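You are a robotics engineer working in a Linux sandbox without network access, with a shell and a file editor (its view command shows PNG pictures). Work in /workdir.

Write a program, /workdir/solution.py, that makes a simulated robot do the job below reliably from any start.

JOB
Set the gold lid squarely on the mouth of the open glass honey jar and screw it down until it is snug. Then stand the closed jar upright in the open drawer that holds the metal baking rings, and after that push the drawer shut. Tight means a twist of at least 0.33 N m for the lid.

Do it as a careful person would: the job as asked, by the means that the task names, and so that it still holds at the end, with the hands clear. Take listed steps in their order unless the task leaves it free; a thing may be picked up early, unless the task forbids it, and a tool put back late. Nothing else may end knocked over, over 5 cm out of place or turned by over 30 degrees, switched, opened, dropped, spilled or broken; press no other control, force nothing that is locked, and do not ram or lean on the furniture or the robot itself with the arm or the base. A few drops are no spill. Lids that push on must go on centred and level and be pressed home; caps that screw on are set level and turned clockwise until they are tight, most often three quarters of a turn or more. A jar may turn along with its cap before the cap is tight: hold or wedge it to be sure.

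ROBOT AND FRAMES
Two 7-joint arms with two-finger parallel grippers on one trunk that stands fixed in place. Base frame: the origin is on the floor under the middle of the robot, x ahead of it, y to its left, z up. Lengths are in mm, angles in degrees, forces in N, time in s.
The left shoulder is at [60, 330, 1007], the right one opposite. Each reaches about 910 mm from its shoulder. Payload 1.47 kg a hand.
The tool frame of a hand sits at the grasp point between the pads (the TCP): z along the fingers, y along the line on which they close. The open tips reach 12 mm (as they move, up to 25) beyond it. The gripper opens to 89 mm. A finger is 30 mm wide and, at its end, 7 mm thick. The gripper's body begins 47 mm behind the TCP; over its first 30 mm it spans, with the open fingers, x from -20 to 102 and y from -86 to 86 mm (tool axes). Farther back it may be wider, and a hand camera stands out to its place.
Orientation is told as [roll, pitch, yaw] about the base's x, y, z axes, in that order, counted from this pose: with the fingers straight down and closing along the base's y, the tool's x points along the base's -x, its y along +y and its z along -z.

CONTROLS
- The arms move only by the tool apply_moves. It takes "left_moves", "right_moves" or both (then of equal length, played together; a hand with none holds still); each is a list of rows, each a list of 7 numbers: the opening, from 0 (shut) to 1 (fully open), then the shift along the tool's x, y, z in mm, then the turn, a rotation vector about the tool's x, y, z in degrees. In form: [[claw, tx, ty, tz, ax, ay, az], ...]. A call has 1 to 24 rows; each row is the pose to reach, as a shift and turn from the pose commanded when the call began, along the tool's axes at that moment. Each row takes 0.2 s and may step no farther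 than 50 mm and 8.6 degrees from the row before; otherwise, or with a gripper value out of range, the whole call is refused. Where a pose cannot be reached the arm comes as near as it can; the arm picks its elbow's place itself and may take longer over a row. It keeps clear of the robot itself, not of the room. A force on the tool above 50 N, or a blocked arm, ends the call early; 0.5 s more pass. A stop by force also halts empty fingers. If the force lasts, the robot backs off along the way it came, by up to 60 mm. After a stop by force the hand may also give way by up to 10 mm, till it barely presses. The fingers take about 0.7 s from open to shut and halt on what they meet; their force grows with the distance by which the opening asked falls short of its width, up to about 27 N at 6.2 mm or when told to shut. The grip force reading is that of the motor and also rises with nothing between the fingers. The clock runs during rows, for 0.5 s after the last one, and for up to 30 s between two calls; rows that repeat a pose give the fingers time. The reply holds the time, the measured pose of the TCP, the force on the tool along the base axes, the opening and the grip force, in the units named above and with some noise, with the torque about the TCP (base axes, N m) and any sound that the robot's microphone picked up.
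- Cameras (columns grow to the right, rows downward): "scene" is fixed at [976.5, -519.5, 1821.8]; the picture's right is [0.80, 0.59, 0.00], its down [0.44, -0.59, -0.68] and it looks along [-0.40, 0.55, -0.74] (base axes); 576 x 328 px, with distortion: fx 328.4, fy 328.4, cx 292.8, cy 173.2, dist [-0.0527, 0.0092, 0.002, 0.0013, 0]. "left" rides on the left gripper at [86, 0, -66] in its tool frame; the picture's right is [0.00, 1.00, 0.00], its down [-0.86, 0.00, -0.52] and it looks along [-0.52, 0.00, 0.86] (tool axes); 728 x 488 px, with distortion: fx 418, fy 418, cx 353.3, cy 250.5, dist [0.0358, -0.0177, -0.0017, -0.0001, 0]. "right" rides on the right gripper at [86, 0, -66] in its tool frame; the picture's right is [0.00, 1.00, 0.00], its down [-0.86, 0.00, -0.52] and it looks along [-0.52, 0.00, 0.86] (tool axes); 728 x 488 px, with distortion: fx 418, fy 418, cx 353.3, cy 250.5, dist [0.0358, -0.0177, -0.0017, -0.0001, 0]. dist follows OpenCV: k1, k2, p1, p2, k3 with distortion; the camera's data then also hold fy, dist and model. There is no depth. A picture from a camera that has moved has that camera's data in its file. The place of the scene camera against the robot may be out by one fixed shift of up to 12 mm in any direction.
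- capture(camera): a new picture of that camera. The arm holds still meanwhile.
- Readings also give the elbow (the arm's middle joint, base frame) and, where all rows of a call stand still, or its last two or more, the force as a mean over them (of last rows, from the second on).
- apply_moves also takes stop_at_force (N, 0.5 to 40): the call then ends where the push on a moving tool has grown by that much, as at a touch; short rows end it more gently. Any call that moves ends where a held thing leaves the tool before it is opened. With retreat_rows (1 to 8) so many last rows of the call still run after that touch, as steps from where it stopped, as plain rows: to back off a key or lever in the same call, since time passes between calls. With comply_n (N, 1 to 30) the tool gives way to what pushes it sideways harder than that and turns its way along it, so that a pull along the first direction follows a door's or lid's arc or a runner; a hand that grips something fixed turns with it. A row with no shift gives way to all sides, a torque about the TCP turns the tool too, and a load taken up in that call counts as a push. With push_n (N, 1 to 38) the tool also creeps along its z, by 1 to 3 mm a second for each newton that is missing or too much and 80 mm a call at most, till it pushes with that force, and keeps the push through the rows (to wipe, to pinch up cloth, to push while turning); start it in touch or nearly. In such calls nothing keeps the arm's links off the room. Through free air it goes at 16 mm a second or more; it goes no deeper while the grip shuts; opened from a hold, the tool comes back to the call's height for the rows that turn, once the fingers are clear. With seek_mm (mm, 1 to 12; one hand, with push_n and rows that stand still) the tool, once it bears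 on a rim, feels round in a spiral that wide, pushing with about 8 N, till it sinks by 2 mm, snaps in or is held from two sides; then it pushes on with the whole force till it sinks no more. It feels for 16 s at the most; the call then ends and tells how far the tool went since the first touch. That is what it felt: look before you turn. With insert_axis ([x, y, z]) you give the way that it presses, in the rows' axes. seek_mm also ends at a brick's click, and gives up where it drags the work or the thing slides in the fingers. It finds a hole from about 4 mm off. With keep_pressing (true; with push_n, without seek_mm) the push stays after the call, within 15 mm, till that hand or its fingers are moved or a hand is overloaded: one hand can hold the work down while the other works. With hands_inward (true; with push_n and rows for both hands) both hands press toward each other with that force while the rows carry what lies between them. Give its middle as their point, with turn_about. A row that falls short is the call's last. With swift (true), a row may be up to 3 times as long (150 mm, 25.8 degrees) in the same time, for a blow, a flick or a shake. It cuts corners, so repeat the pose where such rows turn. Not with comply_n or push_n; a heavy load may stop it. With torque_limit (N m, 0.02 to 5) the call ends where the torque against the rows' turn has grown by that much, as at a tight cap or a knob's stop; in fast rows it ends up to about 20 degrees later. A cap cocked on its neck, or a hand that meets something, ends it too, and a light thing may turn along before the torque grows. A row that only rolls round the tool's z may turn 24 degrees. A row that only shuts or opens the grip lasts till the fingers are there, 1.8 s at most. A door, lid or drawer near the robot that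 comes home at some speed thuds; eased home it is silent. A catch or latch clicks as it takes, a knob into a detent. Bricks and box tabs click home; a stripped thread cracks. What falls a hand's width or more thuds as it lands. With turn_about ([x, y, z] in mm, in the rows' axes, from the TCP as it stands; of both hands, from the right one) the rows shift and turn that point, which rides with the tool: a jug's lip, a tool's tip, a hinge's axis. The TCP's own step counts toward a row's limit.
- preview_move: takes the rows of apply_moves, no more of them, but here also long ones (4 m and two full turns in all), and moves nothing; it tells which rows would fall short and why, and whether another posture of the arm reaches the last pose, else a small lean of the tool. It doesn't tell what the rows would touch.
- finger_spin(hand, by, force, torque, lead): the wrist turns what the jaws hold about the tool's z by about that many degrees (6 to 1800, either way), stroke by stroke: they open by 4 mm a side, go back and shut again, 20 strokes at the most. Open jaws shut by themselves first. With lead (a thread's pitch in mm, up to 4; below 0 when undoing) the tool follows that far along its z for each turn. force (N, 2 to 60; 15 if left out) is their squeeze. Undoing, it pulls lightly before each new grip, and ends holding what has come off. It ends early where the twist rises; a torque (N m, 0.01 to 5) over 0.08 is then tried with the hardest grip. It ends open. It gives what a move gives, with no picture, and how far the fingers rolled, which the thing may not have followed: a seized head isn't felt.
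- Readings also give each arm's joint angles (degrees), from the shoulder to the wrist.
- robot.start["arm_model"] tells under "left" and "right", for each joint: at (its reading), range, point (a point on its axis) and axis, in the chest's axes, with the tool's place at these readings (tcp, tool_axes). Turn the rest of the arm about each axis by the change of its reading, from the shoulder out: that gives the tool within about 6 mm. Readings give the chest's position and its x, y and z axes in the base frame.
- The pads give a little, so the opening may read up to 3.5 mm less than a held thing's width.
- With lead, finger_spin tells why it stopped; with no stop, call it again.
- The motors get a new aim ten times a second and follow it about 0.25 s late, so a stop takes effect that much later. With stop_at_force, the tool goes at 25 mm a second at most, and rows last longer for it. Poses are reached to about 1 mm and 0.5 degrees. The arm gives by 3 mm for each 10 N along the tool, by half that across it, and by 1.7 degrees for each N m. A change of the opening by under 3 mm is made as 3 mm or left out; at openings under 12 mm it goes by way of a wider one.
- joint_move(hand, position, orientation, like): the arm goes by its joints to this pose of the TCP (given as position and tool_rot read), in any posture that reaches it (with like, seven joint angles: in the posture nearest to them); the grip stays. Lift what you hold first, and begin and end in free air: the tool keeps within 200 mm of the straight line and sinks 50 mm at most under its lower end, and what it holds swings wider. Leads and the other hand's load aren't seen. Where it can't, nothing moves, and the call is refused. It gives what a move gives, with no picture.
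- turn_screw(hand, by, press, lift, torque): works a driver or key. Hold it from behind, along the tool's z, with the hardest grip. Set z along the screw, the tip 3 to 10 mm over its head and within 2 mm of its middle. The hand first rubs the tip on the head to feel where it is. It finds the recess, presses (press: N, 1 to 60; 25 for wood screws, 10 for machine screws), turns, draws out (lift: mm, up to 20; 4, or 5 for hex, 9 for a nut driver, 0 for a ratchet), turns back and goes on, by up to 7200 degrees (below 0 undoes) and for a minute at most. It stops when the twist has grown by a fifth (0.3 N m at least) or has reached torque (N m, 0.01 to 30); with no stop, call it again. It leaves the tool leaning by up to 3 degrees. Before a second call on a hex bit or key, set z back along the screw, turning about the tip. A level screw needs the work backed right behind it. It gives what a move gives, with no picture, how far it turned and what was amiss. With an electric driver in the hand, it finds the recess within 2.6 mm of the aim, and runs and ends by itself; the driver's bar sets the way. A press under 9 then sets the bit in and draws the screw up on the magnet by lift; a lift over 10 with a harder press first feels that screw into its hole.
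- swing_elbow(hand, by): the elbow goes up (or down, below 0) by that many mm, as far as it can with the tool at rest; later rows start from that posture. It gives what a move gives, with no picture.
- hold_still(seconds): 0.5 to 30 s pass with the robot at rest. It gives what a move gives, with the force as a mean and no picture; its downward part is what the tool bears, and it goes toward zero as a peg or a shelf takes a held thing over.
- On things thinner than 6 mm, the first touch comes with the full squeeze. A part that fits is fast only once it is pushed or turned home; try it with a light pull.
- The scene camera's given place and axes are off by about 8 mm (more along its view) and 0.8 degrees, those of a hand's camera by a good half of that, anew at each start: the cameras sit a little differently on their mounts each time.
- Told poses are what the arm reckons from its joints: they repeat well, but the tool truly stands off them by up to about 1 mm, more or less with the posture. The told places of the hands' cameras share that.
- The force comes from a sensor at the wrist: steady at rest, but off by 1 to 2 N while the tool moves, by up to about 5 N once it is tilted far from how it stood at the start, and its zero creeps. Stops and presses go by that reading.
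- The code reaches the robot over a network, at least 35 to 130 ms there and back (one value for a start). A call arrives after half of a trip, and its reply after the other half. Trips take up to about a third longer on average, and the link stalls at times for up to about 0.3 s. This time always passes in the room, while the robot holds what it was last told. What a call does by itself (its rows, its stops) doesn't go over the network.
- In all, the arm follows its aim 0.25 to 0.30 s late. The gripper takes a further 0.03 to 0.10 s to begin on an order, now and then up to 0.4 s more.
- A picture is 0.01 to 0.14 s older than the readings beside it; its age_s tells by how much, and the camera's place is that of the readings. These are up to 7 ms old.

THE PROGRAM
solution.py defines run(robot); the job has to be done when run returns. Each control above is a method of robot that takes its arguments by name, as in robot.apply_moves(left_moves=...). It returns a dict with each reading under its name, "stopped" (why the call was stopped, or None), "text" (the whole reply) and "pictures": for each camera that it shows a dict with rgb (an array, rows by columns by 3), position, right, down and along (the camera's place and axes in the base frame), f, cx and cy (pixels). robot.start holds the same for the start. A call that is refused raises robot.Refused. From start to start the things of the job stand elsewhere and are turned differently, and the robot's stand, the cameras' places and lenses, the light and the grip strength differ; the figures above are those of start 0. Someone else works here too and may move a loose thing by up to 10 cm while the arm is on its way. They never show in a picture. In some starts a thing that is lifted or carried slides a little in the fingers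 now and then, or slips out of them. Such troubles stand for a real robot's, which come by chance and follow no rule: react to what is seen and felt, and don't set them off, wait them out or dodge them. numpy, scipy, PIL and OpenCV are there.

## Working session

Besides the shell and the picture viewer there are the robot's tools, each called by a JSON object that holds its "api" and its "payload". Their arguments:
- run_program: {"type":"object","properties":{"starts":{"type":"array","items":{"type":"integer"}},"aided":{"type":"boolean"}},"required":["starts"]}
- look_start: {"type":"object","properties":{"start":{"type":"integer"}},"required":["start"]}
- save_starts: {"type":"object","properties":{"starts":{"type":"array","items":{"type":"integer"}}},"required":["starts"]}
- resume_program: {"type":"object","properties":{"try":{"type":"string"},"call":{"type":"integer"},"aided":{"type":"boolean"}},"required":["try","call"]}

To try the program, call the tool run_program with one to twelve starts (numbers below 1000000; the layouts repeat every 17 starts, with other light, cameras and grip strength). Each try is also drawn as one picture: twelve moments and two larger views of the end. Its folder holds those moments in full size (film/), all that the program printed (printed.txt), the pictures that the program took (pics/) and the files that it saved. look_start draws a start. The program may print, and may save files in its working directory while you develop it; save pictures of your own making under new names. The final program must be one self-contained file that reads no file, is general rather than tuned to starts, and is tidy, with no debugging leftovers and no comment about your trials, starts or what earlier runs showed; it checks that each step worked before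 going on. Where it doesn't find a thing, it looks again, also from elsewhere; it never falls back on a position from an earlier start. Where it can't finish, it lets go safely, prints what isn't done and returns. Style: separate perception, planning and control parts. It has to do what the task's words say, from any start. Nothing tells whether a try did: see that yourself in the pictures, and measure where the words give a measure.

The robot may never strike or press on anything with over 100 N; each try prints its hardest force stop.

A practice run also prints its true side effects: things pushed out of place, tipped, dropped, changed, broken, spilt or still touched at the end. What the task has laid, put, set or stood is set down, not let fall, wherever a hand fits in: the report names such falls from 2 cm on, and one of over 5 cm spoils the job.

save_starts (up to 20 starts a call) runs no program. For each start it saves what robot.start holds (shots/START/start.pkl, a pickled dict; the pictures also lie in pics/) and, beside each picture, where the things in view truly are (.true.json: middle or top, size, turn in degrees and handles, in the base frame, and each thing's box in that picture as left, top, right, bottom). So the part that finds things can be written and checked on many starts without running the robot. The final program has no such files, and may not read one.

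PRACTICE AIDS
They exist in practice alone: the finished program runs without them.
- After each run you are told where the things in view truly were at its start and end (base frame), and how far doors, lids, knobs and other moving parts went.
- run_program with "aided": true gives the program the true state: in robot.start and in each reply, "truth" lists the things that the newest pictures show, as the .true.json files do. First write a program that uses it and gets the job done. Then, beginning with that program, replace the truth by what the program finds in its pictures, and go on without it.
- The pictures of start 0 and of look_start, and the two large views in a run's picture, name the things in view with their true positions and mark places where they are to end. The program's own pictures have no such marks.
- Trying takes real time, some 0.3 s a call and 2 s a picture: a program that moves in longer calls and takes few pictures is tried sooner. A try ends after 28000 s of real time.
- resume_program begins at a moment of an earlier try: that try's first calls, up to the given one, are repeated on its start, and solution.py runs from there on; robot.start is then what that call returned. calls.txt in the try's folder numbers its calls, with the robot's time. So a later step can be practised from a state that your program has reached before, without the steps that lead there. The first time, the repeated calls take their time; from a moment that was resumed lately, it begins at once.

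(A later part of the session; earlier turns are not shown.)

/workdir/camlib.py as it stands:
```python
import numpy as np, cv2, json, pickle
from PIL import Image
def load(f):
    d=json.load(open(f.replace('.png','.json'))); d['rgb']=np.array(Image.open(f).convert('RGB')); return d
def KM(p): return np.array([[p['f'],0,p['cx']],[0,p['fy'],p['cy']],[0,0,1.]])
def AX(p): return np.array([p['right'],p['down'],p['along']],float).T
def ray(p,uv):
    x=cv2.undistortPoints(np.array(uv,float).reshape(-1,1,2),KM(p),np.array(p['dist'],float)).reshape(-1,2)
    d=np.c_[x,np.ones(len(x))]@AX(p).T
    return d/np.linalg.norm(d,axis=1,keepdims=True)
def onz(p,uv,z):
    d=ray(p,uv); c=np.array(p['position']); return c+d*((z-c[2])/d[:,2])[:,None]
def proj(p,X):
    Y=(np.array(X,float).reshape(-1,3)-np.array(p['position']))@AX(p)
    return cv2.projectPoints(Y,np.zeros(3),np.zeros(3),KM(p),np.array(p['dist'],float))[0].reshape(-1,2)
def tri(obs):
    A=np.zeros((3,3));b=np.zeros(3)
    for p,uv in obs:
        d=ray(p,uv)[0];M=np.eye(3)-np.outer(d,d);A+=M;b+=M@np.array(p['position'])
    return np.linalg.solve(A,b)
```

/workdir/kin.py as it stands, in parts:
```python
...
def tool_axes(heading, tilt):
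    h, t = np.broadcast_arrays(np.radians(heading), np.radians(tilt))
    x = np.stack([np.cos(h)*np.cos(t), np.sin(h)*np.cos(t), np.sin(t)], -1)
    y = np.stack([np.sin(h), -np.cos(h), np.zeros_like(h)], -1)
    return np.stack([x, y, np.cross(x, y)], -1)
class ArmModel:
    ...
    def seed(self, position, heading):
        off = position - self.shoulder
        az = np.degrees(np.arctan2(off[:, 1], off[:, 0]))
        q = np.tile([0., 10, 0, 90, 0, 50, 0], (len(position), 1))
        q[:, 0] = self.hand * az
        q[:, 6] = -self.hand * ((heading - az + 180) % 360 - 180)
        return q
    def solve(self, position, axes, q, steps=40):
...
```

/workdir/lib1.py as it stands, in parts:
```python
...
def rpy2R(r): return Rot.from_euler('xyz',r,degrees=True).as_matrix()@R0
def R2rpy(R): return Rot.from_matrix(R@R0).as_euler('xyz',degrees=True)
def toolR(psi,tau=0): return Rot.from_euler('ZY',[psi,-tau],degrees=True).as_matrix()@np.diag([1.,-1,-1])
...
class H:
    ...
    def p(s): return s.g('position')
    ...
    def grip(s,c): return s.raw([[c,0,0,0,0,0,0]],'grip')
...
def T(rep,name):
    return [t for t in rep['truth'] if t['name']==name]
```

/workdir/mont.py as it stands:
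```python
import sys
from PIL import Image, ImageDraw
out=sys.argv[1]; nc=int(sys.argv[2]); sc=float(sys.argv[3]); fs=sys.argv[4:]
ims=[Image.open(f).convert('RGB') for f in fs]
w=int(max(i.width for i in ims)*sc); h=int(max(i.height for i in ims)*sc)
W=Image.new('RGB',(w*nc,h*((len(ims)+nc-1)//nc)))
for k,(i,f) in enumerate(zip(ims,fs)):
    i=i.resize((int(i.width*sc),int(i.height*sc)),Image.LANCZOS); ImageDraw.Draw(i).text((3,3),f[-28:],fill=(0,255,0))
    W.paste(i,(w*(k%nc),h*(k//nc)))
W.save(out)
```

```bash
cd /workdir && head -57 runs/005_start13/printed.txt | sed 's/the commanded pose.*//' | grep -v "^like" | cut -c1-200 | awk 'NR<12 || NR>24'; P=runs/005_start13/pics; ls $P/*.png | xargs -n1 basename | tr '\n' ' '; F=($(ls $P/*.png | grep -v 000_)); python3 mont.py w/m.png 4 0.66 ${F[1]} ${F[3]} ${F[5]} ${F[6]} ${F[7]} ${F[9]} ${F[11]} ${F[12]} ${F[13]} ${F[14]} ${F[15]} ${F[-1]}
```

```text
l joint_move t5.0 p[ 599.9  171.8 1150.2] psi43.0 tau-0.1 F[-0.2  0.2  0.1] T[-0.03 -0.01  0.  ] gap88.8 gf0.0 q[ 19  24  -4  55   2 101  58] 
    [('honey jar', [600.0, 172.0, 958.0], -52.0, 0), ('lid', [537.0, 354.0, 917.0], -135.0, 0)]
l go t6.8 p[ 599.8  172.5 1034.7] psi42.9 tau-0.1 F[0.1 0.  0.1] T[0.   0.01 0.  ] gap88.8 gf0.1 q[20 17 -4 84  1 79 58] 
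    [('honey jar', [600.0, 172.0, 958.0], -52.0, 0), ('lid', [537.0, 354.0, 917.0], -135.0, 0)]
l go t8.5 p[ 600.1  171.5 1150.4] psi42.9 tau-0.0 F[-0.1  0.1  0.3] T[-0.01 -0.01  0.  ] gap88.8 gf0.1 q[ 19  24  -4  55   2 101  58] 
r joint_move t12.2 p[ 516.6   94.1 1072.7] psi43.1 tau77.0 F[-0.1  0.2  0.2] T[ 0.01  0.03 -0.04] gap88.8 gf0.2 q[ 40  10   3 134   0 -41   0] 
    [('honey jar', [600.0, 172.0, 958.0], -52.0, 0), ('lid', [537.0, 354.0, 917.0], -135.0, 0)]
r go t13.9 p[538.8 114.7 952.9] psi43.1 tau77.0 F[-0.1  0.4  0.3] T[-0.01  0.04 -0.06] gap88.8 gf0.1 q[ 40  32   3 127   0 -56  -2] 
    [('honey jar', [600.0, 172.0, 958.0], -52.0, 0), ('lid', [537.0, 354.0, 917.0], -135.0, 0)]
r go t18.0 p[597.  169.6 953.4] psi42.6 tau77.2 F[ 0.   0.2 -0.1] T[ 0.04  0.   -0.03] gap88.8 gf0.1 q[ 42  42   1 107   1 -47  -1] 
    [('honey jar', [600.0, 172.0, 958.0], -52.0, 0), ('lid', [537.0, 354.0, 917.0], -135.0, 0)]
l go t34.5 p[537.5 352.9 932.4] psi42.9 tau0.1 F[0.  0.1 0.2] T[-0.01  0.01  0.  ] gap70.8 gf0.0 q[  7   4 -10 119   1  58  40] 
l go t35.5 p[537.3 354.5 932.5] psi42.9 tau0.1 F[ 0.1 -0.1  0.1] T[0.01 0.02 0.01] gap70.8 gf0.0 q[  7   4 -10 119   1  58  39] 
l go t36.5 p[537.7 353.3 931.5] psi43.4 tau-0.3 F[-0.1  0.1  0.2] T[-0.02 -0.02  0.01] gap70.8 gf0.1 q[  7   4 -10 118   1  58  40] 
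l grip t38.1 p[537.7 353.3 931.7] psi43.4 tau-0.2 F[-0.3  0.   0.3] T[-0.02 -0.03  0.  ] gap58.9 gf27.9 q[  7   4 -10 118   1  58  40] 
    [('honey jar', [600.0, 172.0, 958.0], -52.0, 0), ('lid', [538.0, 353.0, 917.0], -135.0, 0)]
l go t39.9 p[ 537.2  353.3 1049.9] psi43.4 tau-0.2 F[0.  0.1 0. ] T[-0.02  0.    0.01] gap58.9 gf27.4 q[  6   0  -9 103   0  77  41] 
    [('honey jar', [600.0, 172.0, 958.0], -52.0, 0), ('lid', [537.0, 353.0, 1035.0], -135.0, 0)]
l go t42.0 p[ 650.   221.2 1049.8] psi42.9 tau0.0 F[-0.1  0.1  0.1] T[-0.03 -0.02  0.01] gap58.9 gf27.7 q[13 26 -4 68  2 85 52] 
l go t43.8 p[ 599.9  172.4 1050.2] psi77.9 tau0.0 F[0.  0.1 0. ] T[-0.02  0.    0.01] gap58.9 gf28.0 q[22 17 -7 82  2 81 93] 
l go t44.8 p[ 600.   172.4 1033.9] psi77.9 tau-0.1 F[-0.2  0.1  0. ] T[-0.02 -0.01  0.  ] gap58.9 gf28.1 q[22 17 -6 84  2 79 93] 
l go t45.9 p[ 599.8  171.8 1033.7] psi78.1 tau0.2 F[-0.2  0.1 -0.1] T[-0.01 -0.02  0.  ] gap58.9 gf27.8 q[22 17 -6 84  2 79 93] 
l go t46.9 p[ 599.8  171.8 1033.8] psi78.1 tau0.1 F[-0.1  0.2  0. ] T[-0.04 -0.01  0.  ] gap58.9 gf27.2 q[22 17 -6 84  2 79 93] 
    [('honey jar', [600.0, 172.0, 958.0], -52.0, 0), ('lid', [600.0, 172.0, 1019.0], -100.0, 0)]
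    [('honey jar', [600.0, 172.0, 958.0], -52.0, 0), ('lid', [600.0, 172.0, 1019.0], -100.0, 0)]
l touchjar t48.7 p[ 599.7  171.8 1020.1] psi78.1 tau0.1 F[ 0.4 -0.1 -0.2] T[-0.04 -0.02  0.01] gap58.9 gf27.8 q[22 17 -6 86  2 77 93] ["stopped in row 2 (left hand): the force on the tool changed by a
    [('honey jar', [600.0, 172.0, 958.0], -52.0, 0), ('lid', [600.0, 172.0, 1006.0], -100.0, 0)]
    [('honey jar', [600.0, 172.0, 958.0], -52.0, 0), ('lid', [600.0, 172.0, 1006.0], -100.0, 0)]
l turn t51.6 p[ 600.1  171.5 1019.4] psi8.2 tau0.2 F[-1.8  0.9  4.4] T[0.02 0.08 0.07] gap58.9 gf28.1 q[15 17  1 87 -1 76 25] 
r hold t51.6 p[597.  169.3 953.3] psi42.5 tau77.4 F[0.2 0.3 0.3] T[-0.01 -0.09 -0.09] gap69.2 gf27.4 q[ 43  42   1 107   1 -47  -1] 
    [('honey jar', [600.0, 172.0, 958.0], -53.0, 0), ('lid', [600.0, 172.0, 1005.0], -170.0, 0)]
l grip t53.1 p[ 600.2  171.5 1019.3] psi8.2 tau0.2 F[-0.2  0.2  0.1] T[-0.04 -0.03  0.01] gap70.8 gf0.1 q[15 17  1 87 -1 76 25] 
    [('honey jar', [600.0, 172.0, 958.0], -53.0, 0), ('lid', [600.0, 172.0, 1005.0], -170.0, 0)]
l go t55.9 p[ 599.9  172.4 1015.6] psi77.9 tau-0.3 F[0.  0.2 0.1] T[-0.05 -0.01  0.01] gap70.8 gf0.0 q[21 17 -6 88  2 76 93] 
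l grip t57.4 p[ 600.1  172.3 1015.9] psi77.8 tau-0.3 F[-0.2  0.1  0.2] T[-0.04 -0.03  0.  ] gap59.2 gf27.7 q[21 17 -6 88  2 76 93] 
l turn t60.0 p[ 600.3  171.7 1015.1] psi8.0 tau0.0 F[ 1.8 -0.4  3.5] T[-0.05  0.12  0.06] gap59.2 gf27.3 q[15 17  2 88  0 75 24] 
r hold t60.0 p[596.8 169.3 953.3] psi42.5 tau77.2 F[ 0.4  1.  -0.2] T[ 0.11 -0.25 -0.12] gap69.2 gf27.6 q[ 43  42   1 108   1 -47  -1] 
    [('honey jar', [600.0, 172.0, 958.0], -53.0, 0), ('lid', [600.0, 172.0, 1004.0], 120.0, 0)]
l grip t61.6 p[ 600.2  171.7 1015.2] psi8.0 tau0.0 F[0. 0. 0.] T[-0.02 -0.01  0.01] gap71.2 gf0.1 q[15 17  2 88  0 76 24] 
    [('honey jar', [600.0, 172.0, 958.0], -53.0, 0), ('lid', [600.0, 172.0, 1004.0], 120.0, 0)]
l go t64.3 p[ 599.9  172.9 1015.5] psi78.0 tau-0.1 F[-0.1  0.1  0.1] T[-0.03 -0.03  0.01] gap71.2 gf0.1 q[21 17 -6 87  2 76 93] 
l grip t66.1 p[ 600.   172.8 1015.6] psi77.9 tau-0.0 F[ 0.4  0.  -0.1] T[-0.04 -0.03  0.01] gap59.2 gf27.5 q[21 17 -6 87  2 76 93] 
000_left.png 000_right.png 000_scene.png 003_left.png 005_left.png 009_right.png 011_right.png 014_right.png 016_right.png 018_left.png 021_left.png 023_left.png 028_left.png 035_left.png 037_left.png 044_left.png 046_right.png 048_left.png 049_right.png 051_right.png 054_right.png 059_right.png 061_right.png 066_right.png 068_right.png 073_right.png 076_right.png 
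```

View /workdir/w/m.png

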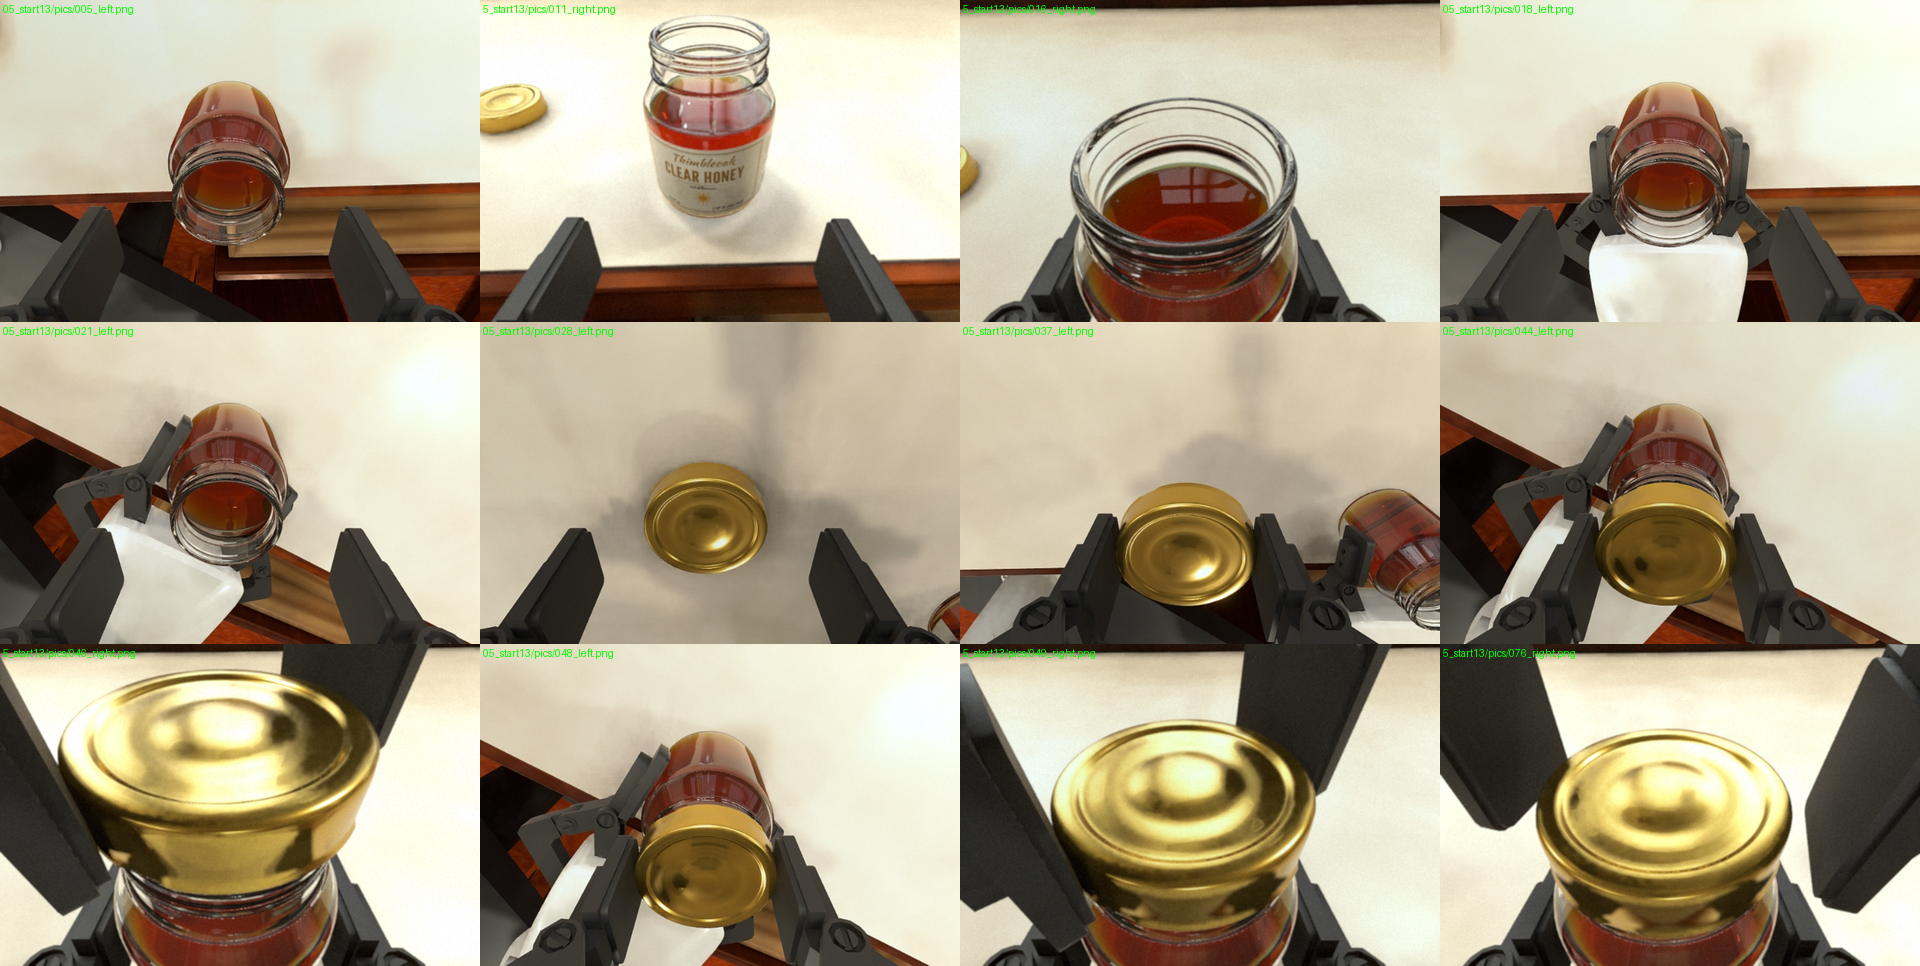

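```bash
cd /workdir && tail -8 runs/005_start13/calls.txt | tr '\n' ';'; cat > solution.py <<'E'
import sys
sys.path.insert(0,'/workdir')
def run(robot):
    from lib1 import H,T,np
    L=H(robot,'left'); Rr=H(robot,'right')
    def tr(A):
        r=A.cap(); print('   ',[(t['name'],t['centre'],t['yaw'],t['tilt']) for t in r['truth'] if t['name'] in('lid','honey jar')]); return r
    L.raw([[0,0,0,0,0,0,5*i] for i in range(1,5)])
    for k in range(20):
        L.raw([[0,0,0,0,0,0,2.5]]*3,None); l=L.last
        print(round(L.psi,1),l['left_wrist_torque'][2],l['right_wrist_torque'][2],l['left_contact_force'],l['left_position'][2],l['left_finger_gap'],[x for x in l['text'].split('\n') if 'sound' in x or 'crack' in x])
        if k%5==4: tr(Rr)
    L.grip(0.9); tr(Rr)
    L.raw([[.9,0,0,-30,0,0,0]],None); p0=L.p; print(p0)
    for i in range(3): L.raw([[.9,0,0,0,0,0,0]],None); print('  still',np.round(L.p-p0,1),round(L.psi,2),round(L.tau,2))
    R=L.R
    for d in [(0.5,0,0)]*3+[(-0.5,0,0)]*3+[(0,0.5,0)]*3+[(0,-.5,0)]*3+[(0,10,0),(0,0,0),(0,-10,0),(0,0,0),(0,0,10),(0,0,0),(0,0,-10),(0,0,0)]:
        L.raw([[.9,*(R.T@np.array(d,float)),0,0,0]],None); print(d,np.round(L.p-p0,1),round(L.psi,2),round(L.tau,2))
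E
```

```text
56 70.3 s apply_moves;57 70.4 s capture;58 73.0 s apply_moves;59 74.6 s apply_moves;60 77.0 s apply_moves;61 77.1 s capture;62 78.1 s apply_moves;63 78.2 s capture;
```

{"api": "resume_program", "payload": {"try": "005_start13", "call": 59, "aided": true}}

```text
start 13: the program ran to its end; ended at 123 s after 51 calls; force stops 0; side effects: table honey is still touched; picture: runs/006_start13/film.png
truly, at the start (base frame, mm): honey jar middle [600.0, 172.0, 958.0], turned -52.0 degrees; u tin drawer top [771.0, -14.0, 739.0], turned -45.0 degrees; mould drawer middle [725.0, -60.0, 766.0], slid to 200.0 (shut 0.0, open 380.0); lid middle [537.0, 354.0, 917.0], turned -135.0 degrees
truly, at the end (base frame, mm): honey jar middle [600.0, 171.0, 958.0], turned -58.0 degrees; u tin drawer top [771.0, -14.0, 739.0], turned -45.0 degrees; mould drawer middle [725.0, -60.0, 766.0], slid to 200.0 (shut 0.0, open 380.0); lid middle [600.0, 171.0, 1003.0], turned -16.0 degrees; muffin ring middle [656.0, 140.0, 751.0], turned -36.0 degrees; muffin ring middle [742.0, 49.0, 751.0], turned -54.0 degrees; muffin ring middle [666.0, -30.0, 751.0], turned -41.0 degrees; muffin ring middle [837.0, -40.0, 751.0], turned -52.0 degrees; muffin ring middle [756.0, -117.0, 751.0], turned -50.0 degrees; spoon drawer middle [431.0, 516.0, 766.0], slid to 0.0 (shut 0.0, open 380.0)
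truly, parts that move: mould drawer slides from 0 (shut) to 380 (open) mm: 200 at the start, 200 to 200 on the way, 200 at the end; spoon drawer slides from 0 (shut) to 380 (open) mm: 0 at the start, 0 to 0 on the way, 0 at the end
6.2 p[ 599.2  172.1 1015.8] psi58.1 tau0.1 F[ 2.6 -0.9  0.1] T[-0.21 -0.18  0.06] gap58.4 gf27.5 q[19 17 -3 88  1 75 74] 
55.6 0.02 -0.03 [0.2, -0.2, 0.5] 1015.8 58.4 []
53.2 0.03 0.02 [2.5, -1.1, 0.2] 1015.8 58.4 []
50.7 0.05 -0.02 [2.7, -0.4, 0.2] 1015.7 58.4 []
48.1 0.07 -0.07 [3.7, -0.3, 0.3] 1015.7 58.4 []
45.7 0.05 -0.09 [2.3, -0.8, 0.1] 1015.5 58.4 []
    [('honey jar', [599.0, 172.0, 958.0], -53.0, 0), ('lid', [600.0, 172.0, 1003.0], 18.0, 0)]
43.4 0.1 -0.13 [3.2, -0.9, 0.2] 1015.5 58.4 []
40.9 0.15 -0.13 [2.9, -1.2, 0.2] 1015.4 58.4 []
38.6 0.21 -0.19 [3.2, -1.2, 0.1] 1015.5 58.4 []
36.0 0.26 -0.23 [3.4, -2.0, 0.1] 1015.4 58.4 []
33.7 0.3 -0.26 [3.2, -0.9, 0.1] 1015.4 58.4 []
    [('honey jar', [599.0, 172.0, 958.0], -53.0, 0), ('lid', [599.0, 172.0, 1003.0], 6.0, 0)]
31.3 0.35 -0.29 [3.9, -1.7, 0.2] 1015.4 58.4 []
28.8 0.39 -0.35 [3.4, -0.9, 0.0] 1015.4 58.4 []
26.4 0.48 -0.42 [3.3, -2.3, 0.2] 1015.3 58.4 []
24.3 0.5 -0.45 [3.3, -1.6, 0.1] 1015.3 58.4 []
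21.6 0.57 -0.52 [2.9, -1.7, -0.1] 1015.2 58.4 []
    [('honey jar', [599.0, 172.0, 958.0], -54.0, 0), ('lid', [599.0, 172.0, 1003.0], -5.0, 0)]
19.2 0.59 -0.55 [2.9, -1.7, 0.1] 1015.1 58.4 []
16.8 0.6 -0.56 [3.8, -2.3, -0.1] 1015.0 58.4 []
14.2 0.63 -0.6 [3.3, -1.3, 0.0] 1015.1 58.0 []
11.1 0.43 -0.39 [2.4, -2.8, 0.0] 1015.1 58.0 []
9.1 0.51 -0.51 [2.5, -2.4, -0.1] 1015.0 58.0 []
    [('honey jar', [599.0, 172.0, 958.0], -59.0, 0), ('lid', [599.0, 172.0, 1003.0], -17.0, 0)]
l grip t102.4 p[ 598.5  172.6 1015.1] psi8.1 tau0.0 F[0.  0.1 0. ] T[-0.02  0.    0.01] gap80.4 gf0.1 q[14 17  2 88 -1 76 25] 
    [('honey jar', [600.0, 170.0, 958.0], -58.0, 0), ('lid', [600.0, 170.0, 1003.0], -16.0, 0)]
[ 599.2  172.6 1044.9]
  still [0.  0.  0.5] 8.1 0.0
  still [0.  0.  0.5] 8.1 0.0
  still [0.  0.  0.5] 8.1 0.0
(0.5, 0, 0) [0.  0.  0.5] 8.1 0.0
(0.5, 0, 0) [0.8 0.3 0.4] 8.1 0.0
(0.5, 0, 0) [0.8 0.3 0.4] 8.1 0.0
(-0.5, 0, 0) [0.8 0.3 0.4] 8.1 0.0
(-0.5, 0, 0) [0.8 0.3 0.4] 8.1 0.0
(-0.5, 0, 0) [0.  0.2 0.2] 8.1 0.0
(0, 0.5, 0) [0.1 0.2 0.2] 8.1 0.0
(0, 0.5, 0) [-0.3  1.3  0.2] 8.1 0.0
(0, 0.5, 0) [-0.3  1.1  0.3] 8.1 0.0
(0, -0.5, 0) [-0.3  1.1  0.3] 8.1 0.0
(0, -0.5, 0) [-0.1 -0.1  0.5] 8.1 0.0
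(0, -0.5, 0) [0.  0.  0.4] 8.1 0.0
(0, 10, 0) [0.1 9.7 0.2] 8.1 0.0
(0, 0, 0) [0.2 9.7 0.1] 8.1 0.0
(0, -10, 0) [-0.3 -0.1  0.7] 8.1 0.0
(0, 0, 0) [-0.3  0.   0.5] 8.1 0.0
(0, 0, 10) [-0.3  0.2 10. ] 8.1 0.0
(0, 0, 0) [-0.3  0.1 10.1] 8.1 0.0
(0, 0, -10) [-0.3  0.   0.5] 8.1 0.0
(0, 0, 0) [-0.4  0.   0.5] 8.1 0.0
```

```bash
cd /workdir && head -26 runs/006_start13/printed.txt | cut -c1-200
```

```text
l raw t76.2 p[ 599.2  172.1 1015.8] psi58.1 tau0.1 F[ 2.6 -0.9  0.1] T[-0.21 -0.18  0.06] gap58.4 gf27.5 q[19 17 -3 88  1 75 74] 
55.6 0.02 -0.03 [0.2, -0.2, 0.5] 1015.8 58.4 []
53.2 0.03 0.02 [2.5, -1.1, 0.2] 1015.8 58.4 []
50.7 0.05 -0.02 [2.7, -0.4, 0.2] 1015.7 58.4 []
48.1 0.07 -0.07 [3.7, -0.3, 0.3] 1015.7 58.4 []
45.7 0.05 -0.09 [2.3, -0.8, 0.1] 1015.5 58.4 []
    [('honey jar', [599.0, 172.0, 958.0], -53.0, 0), ('lid', [600.0, 172.0, 1003.0], 18.0, 0)]
43.4 0.1 -0.13 [3.2, -0.9, 0.2] 1015.5 58.4 []
40.9 0.15 -0.13 [2.9, -1.2, 0.2] 1015.4 58.4 []
38.6 0.21 -0.19 [3.2, -1.2, 0.1] 1015.5 58.4 []
36.0 0.26 -0.23 [3.4, -2.0, 0.1] 1015.4 58.4 []
33.7 0.3 -0.26 [3.2, -0.9, 0.1] 1015.4 58.4 []
    [('honey jar', [599.0, 172.0, 958.0], -53.0, 0), ('lid', [599.0, 172.0, 1003.0], 6.0, 0)]
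31.3 0.35 -0.29 [3.9, -1.7, 0.2] 1015.4 58.4 []
28.8 0.39 -0.35 [3.4, -0.9, 0.0] 1015.4 58.4 []
26.4 0.48 -0.42 [3.3, -2.3, 0.2] 1015.3 58.4 []
24.3 0.5 -0.45 [3.3, -1.6, 0.1] 1015.3 58.4 []
21.6 0.57 -0.52 [2.9, -1.7, -0.1] 1015.2 58.4 []
    [('honey jar', [599.0, 172.0, 958.0], -54.0, 0), ('lid', [599.0, 172.0, 1003.0], -5.0, 0)]
19.2 0.59 -0.55 [2.9, -1.7, 0.1] 1015.1 58.4 []
16.8 0.6 -0.56 [3.8, -2.3, -0.1] 1015.0 58.4 []
14.2 0.63 -0.6 [3.3, -1.3, 0.0] 1015.1 58.0 []
11.1 0.43 -0.39 [2.4, -2.8, 0.0] 1015.1 58.0 []
9.1 0.51 -0.51 [2.5, -2.4, -0.1] 1015.0 58.0 []
    [('honey jar', [599.0, 172.0, 958.0], -59.0, 0), ('lid', [599.0, 172.0, 1003.0], -17.0, 0)]
l grip t102.4 p[ 598.5  172.6 1015.1] psi8.1 tau0.0 F[0.  0.1 0. ] T[-0.02  0.    0.01] gap80.4 gf0.1 q[14 17  2 88 -1 76 25] 
```

```bash
cd /workdir && ls && cat > t_f.py <<'E'
from camlib import *
from lib1 import rpy2R
import cv2
out=[]
for s,c in((0,'left'),(5,'left'),(11,'left')):
    d=pickle.load(open(f'shots/{s}/start.pkl','rb')); p=d['pictures'][c]
    R=rpy2R(d[c+'_tool_rot']); t=np.array(d[c+'_position'])
    print(R.T@(p['position']-t), np.round(R.T@AX(p),4).T.tolist(),p['f'],p['cx'],p['cy'],p['dist'])
    sc=3
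    im=np.clip((p['rgb']/255.)**0.5*255,0,255).astype(np.uint8)
    im=cv2.resize(im,None,fx=sc,fy=sc,interpolation=cv2.INTER_CUBIC)
    for sg in(-1,1):
        g=44.45
        for A,B in(((-15,g,12),(-15,g,-25)),((-15,g,12),(15,g,12)),((15,g,12),(15,g,-25)),((15,g,12),(15,g+7,12)),((15,g+7,12),(15,g+7,-25))):
            X=np.linspace(A,B,20)*[1,sg,1]
            for u in proj(p,X@R.T+t): cv2.circle(im,tuple(((u+.5)*sc).astype(int)),1,(0,255,0),-1)
    out.append(np.hstack([im[300*sc:,20*sc:250*sc],im[300*sc:,490*sc:720*sc]]))
Image.fromarray(np.vstack(out[:2])).save('w/m.png')
E
python3 t_f.py
```

```text
__pycache__
camlib.py
kin.py
lib0.py
lib1.py
mont.py
ortho.py
pics
runs
shots
solution.py
start0
summ.py
w
[ 86.2138388    0.1        -65.14962777] [[-0.0, 1.0, 0.0001], [-0.8555, 0.0, -0.5178], [-0.5178, -0.0001, 0.8555]] 418.0 353.3 250.5 [ 0.0358 -0.0177 -0.0017 -0.0001  0.    ]
[ 86.5   0.1 -65.5] [[-0.0001, 1.0, 0.0009], [-0.8562, 0.0004, -0.5167], [-0.5167, -0.0008, 0.8562]] 418.0 353.3 250.5 [ 0.0358 -0.0177 -0.0017 -0.0001  0.    ]
[ 86.6         -0.3137951  -65.19955163] [[-0.0004, 1.0, -0.0006], [-0.8562, -0.0007, -0.5168], [-0.5168, 0.0003, 0.8562]] 418.0 353.3 250.5 [ 0.0358 -0.0177 -0.0017 -0.0001  0.    ]
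```

View /workdir/w/m.png

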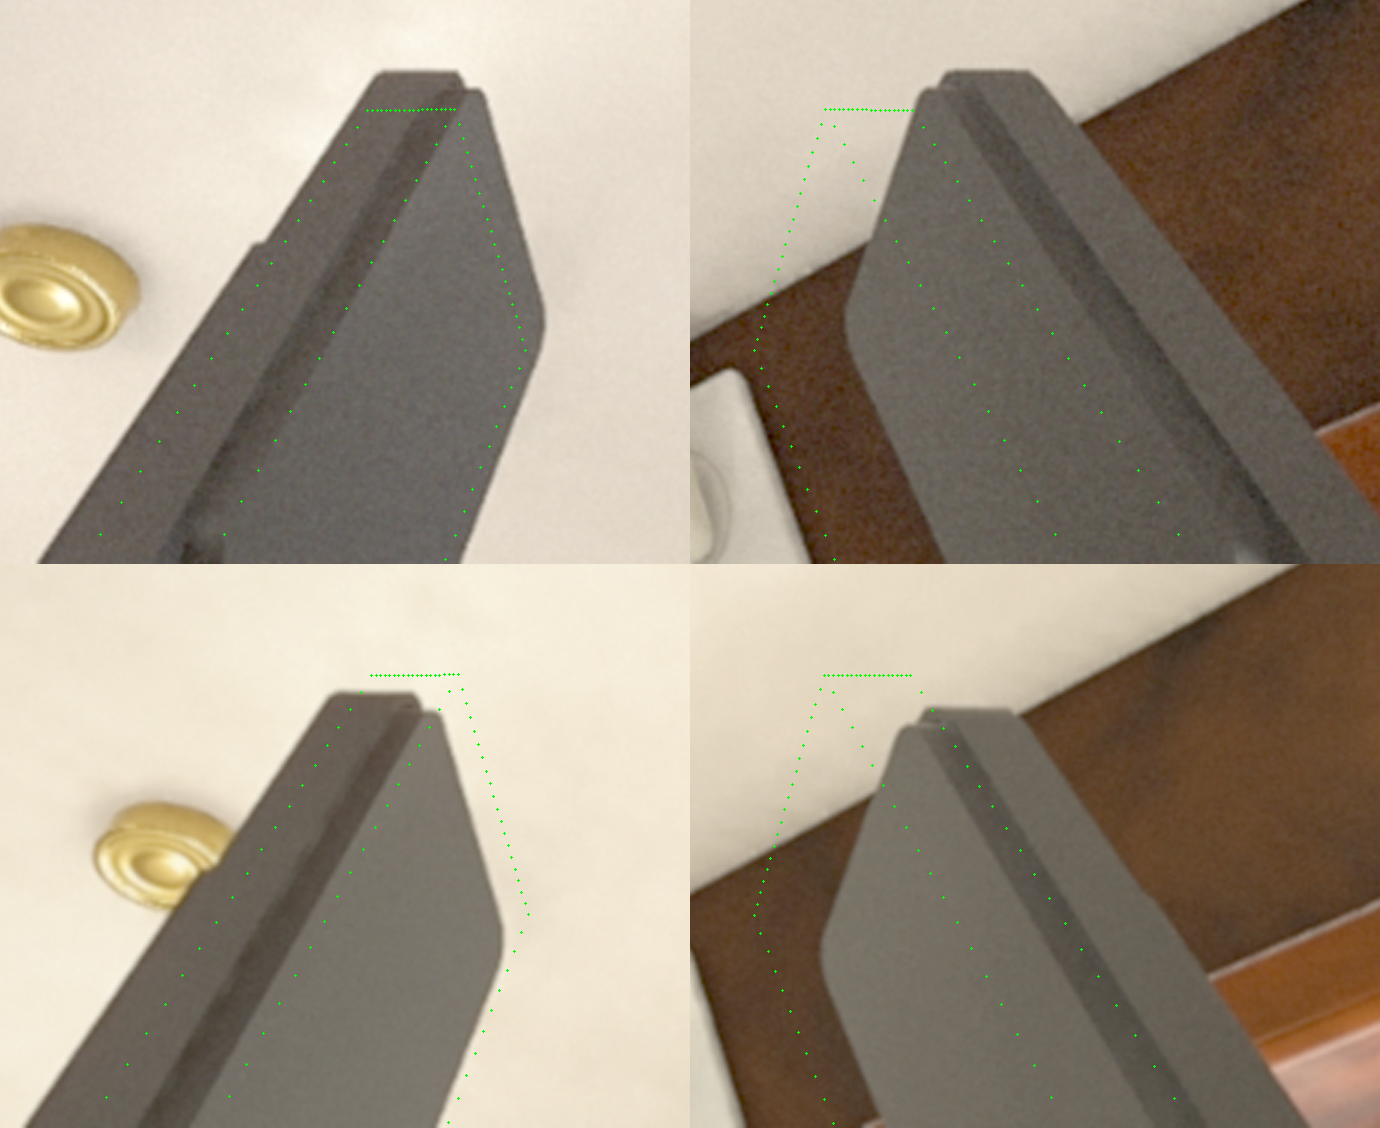

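```bash
cd /workdir && cat > solution.py <<'E'
import sys,pickle
sys.path.insert(0,'/workdir')
def run(robot):
    from lib1 import H,T,np,R2rpy,toolR
    from kin import ArmModel,tool_axes
    L=H(robot,'left'); Rr=H(robot,'right')
    M={h:ArmModel(robot.start,h) for h in('left','right')}
    data=[]
    def jm(A,p,psi,tau):
        a=M[A.h];P=np.array([p],float);q,e=a.solve(P,tool_axes(np.array([psi]),np.array([tau])),a.seed(P,psi))
        if e[0]>2: print('unreachable',p); return False
        try: A.last=robot.joint_move(hand=A.h,position=list(map(float,p)),orientation=list(map(float,R2rpy(toolR(psi,tau)))),like=list(map(float,q[0])))
        except robot.Refused as x: print('refused',x); return False
        return True
    def shot(A,tag):
        A.last=robot.hold_still(seconds=0.5)
        r=A.cap(); data.append(dict(tag=tag,side=A.h,p=A.p,R=A.R,gap=A.g('finger_gap'),pic=r['pictures'][A.h],truth=r['truth'])); return r
    dr=T(robot.start,'u tin drawer')[0]; a=np.radians(dr['yaw']+90); n=np.array([np.cos(a),np.sin(a),0]);u=np.array([-n[1],n[0],0]); D=np.array([*dr['top'][:2],0.])
    Z=np.array([0,0,1.]); lid=D+94*n+425*u; hn=np.degrees(a)
    jar=np.array([*T(robot.start,'honey jar')[0]['centre'][:2],0.])
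    jm(L,lid+1130*Z,L.az(lid),0); r=shot(L,'lidfar'); 
    if T(r,'lid'): print(lid,T(r,'lid')[0]['centre'])
    if np.linalg.norm(jar-lid)>190:
      for dz,dp,tau in((1040,0,0),(1040,120,0),(1040,-120,0),(945,-120,0),(945,-40,0),(945,40,0),(945,120,0),(945,0,25),(1040,0,30)):
        L.go(lid+dz*Z,L.az(lid)+dp,tau,tag='lid'); shot(L,'lid')
    L.go(L.p*[1,1,0]+1130*Z)
    for dz,tau in((1130,35),(1040,35),(1012,35)):
        L.go(jar+dz*Z,L.az(jar),tau,tag='jar'); r=shot(L,'jar')
        if np.linalg.norm(np.array(T(r,'honey jar')[0]['centre'][:2])-jar[:2])>3: print('JAR MOVED'); break
    L.go(L.p*[1,1,0]+1130*Z); L.go([400,450,1200],20,0)
    G=D-150*n+175*u
    for dn,dz,tau in((-40,1180,30),(-40,1050,30),(-30,1000,20)):
        if jm(Rr,G+dn*n+dz*Z,hn,tau): shot(Rr,'drawer')
    if jm(Rr,D+0*n+200*u+1130*Z,hn,50): shot(Rr,'white')
    pickle.dump(data,open('data.pkl','wb'))
E
```

```text
(no output)
```

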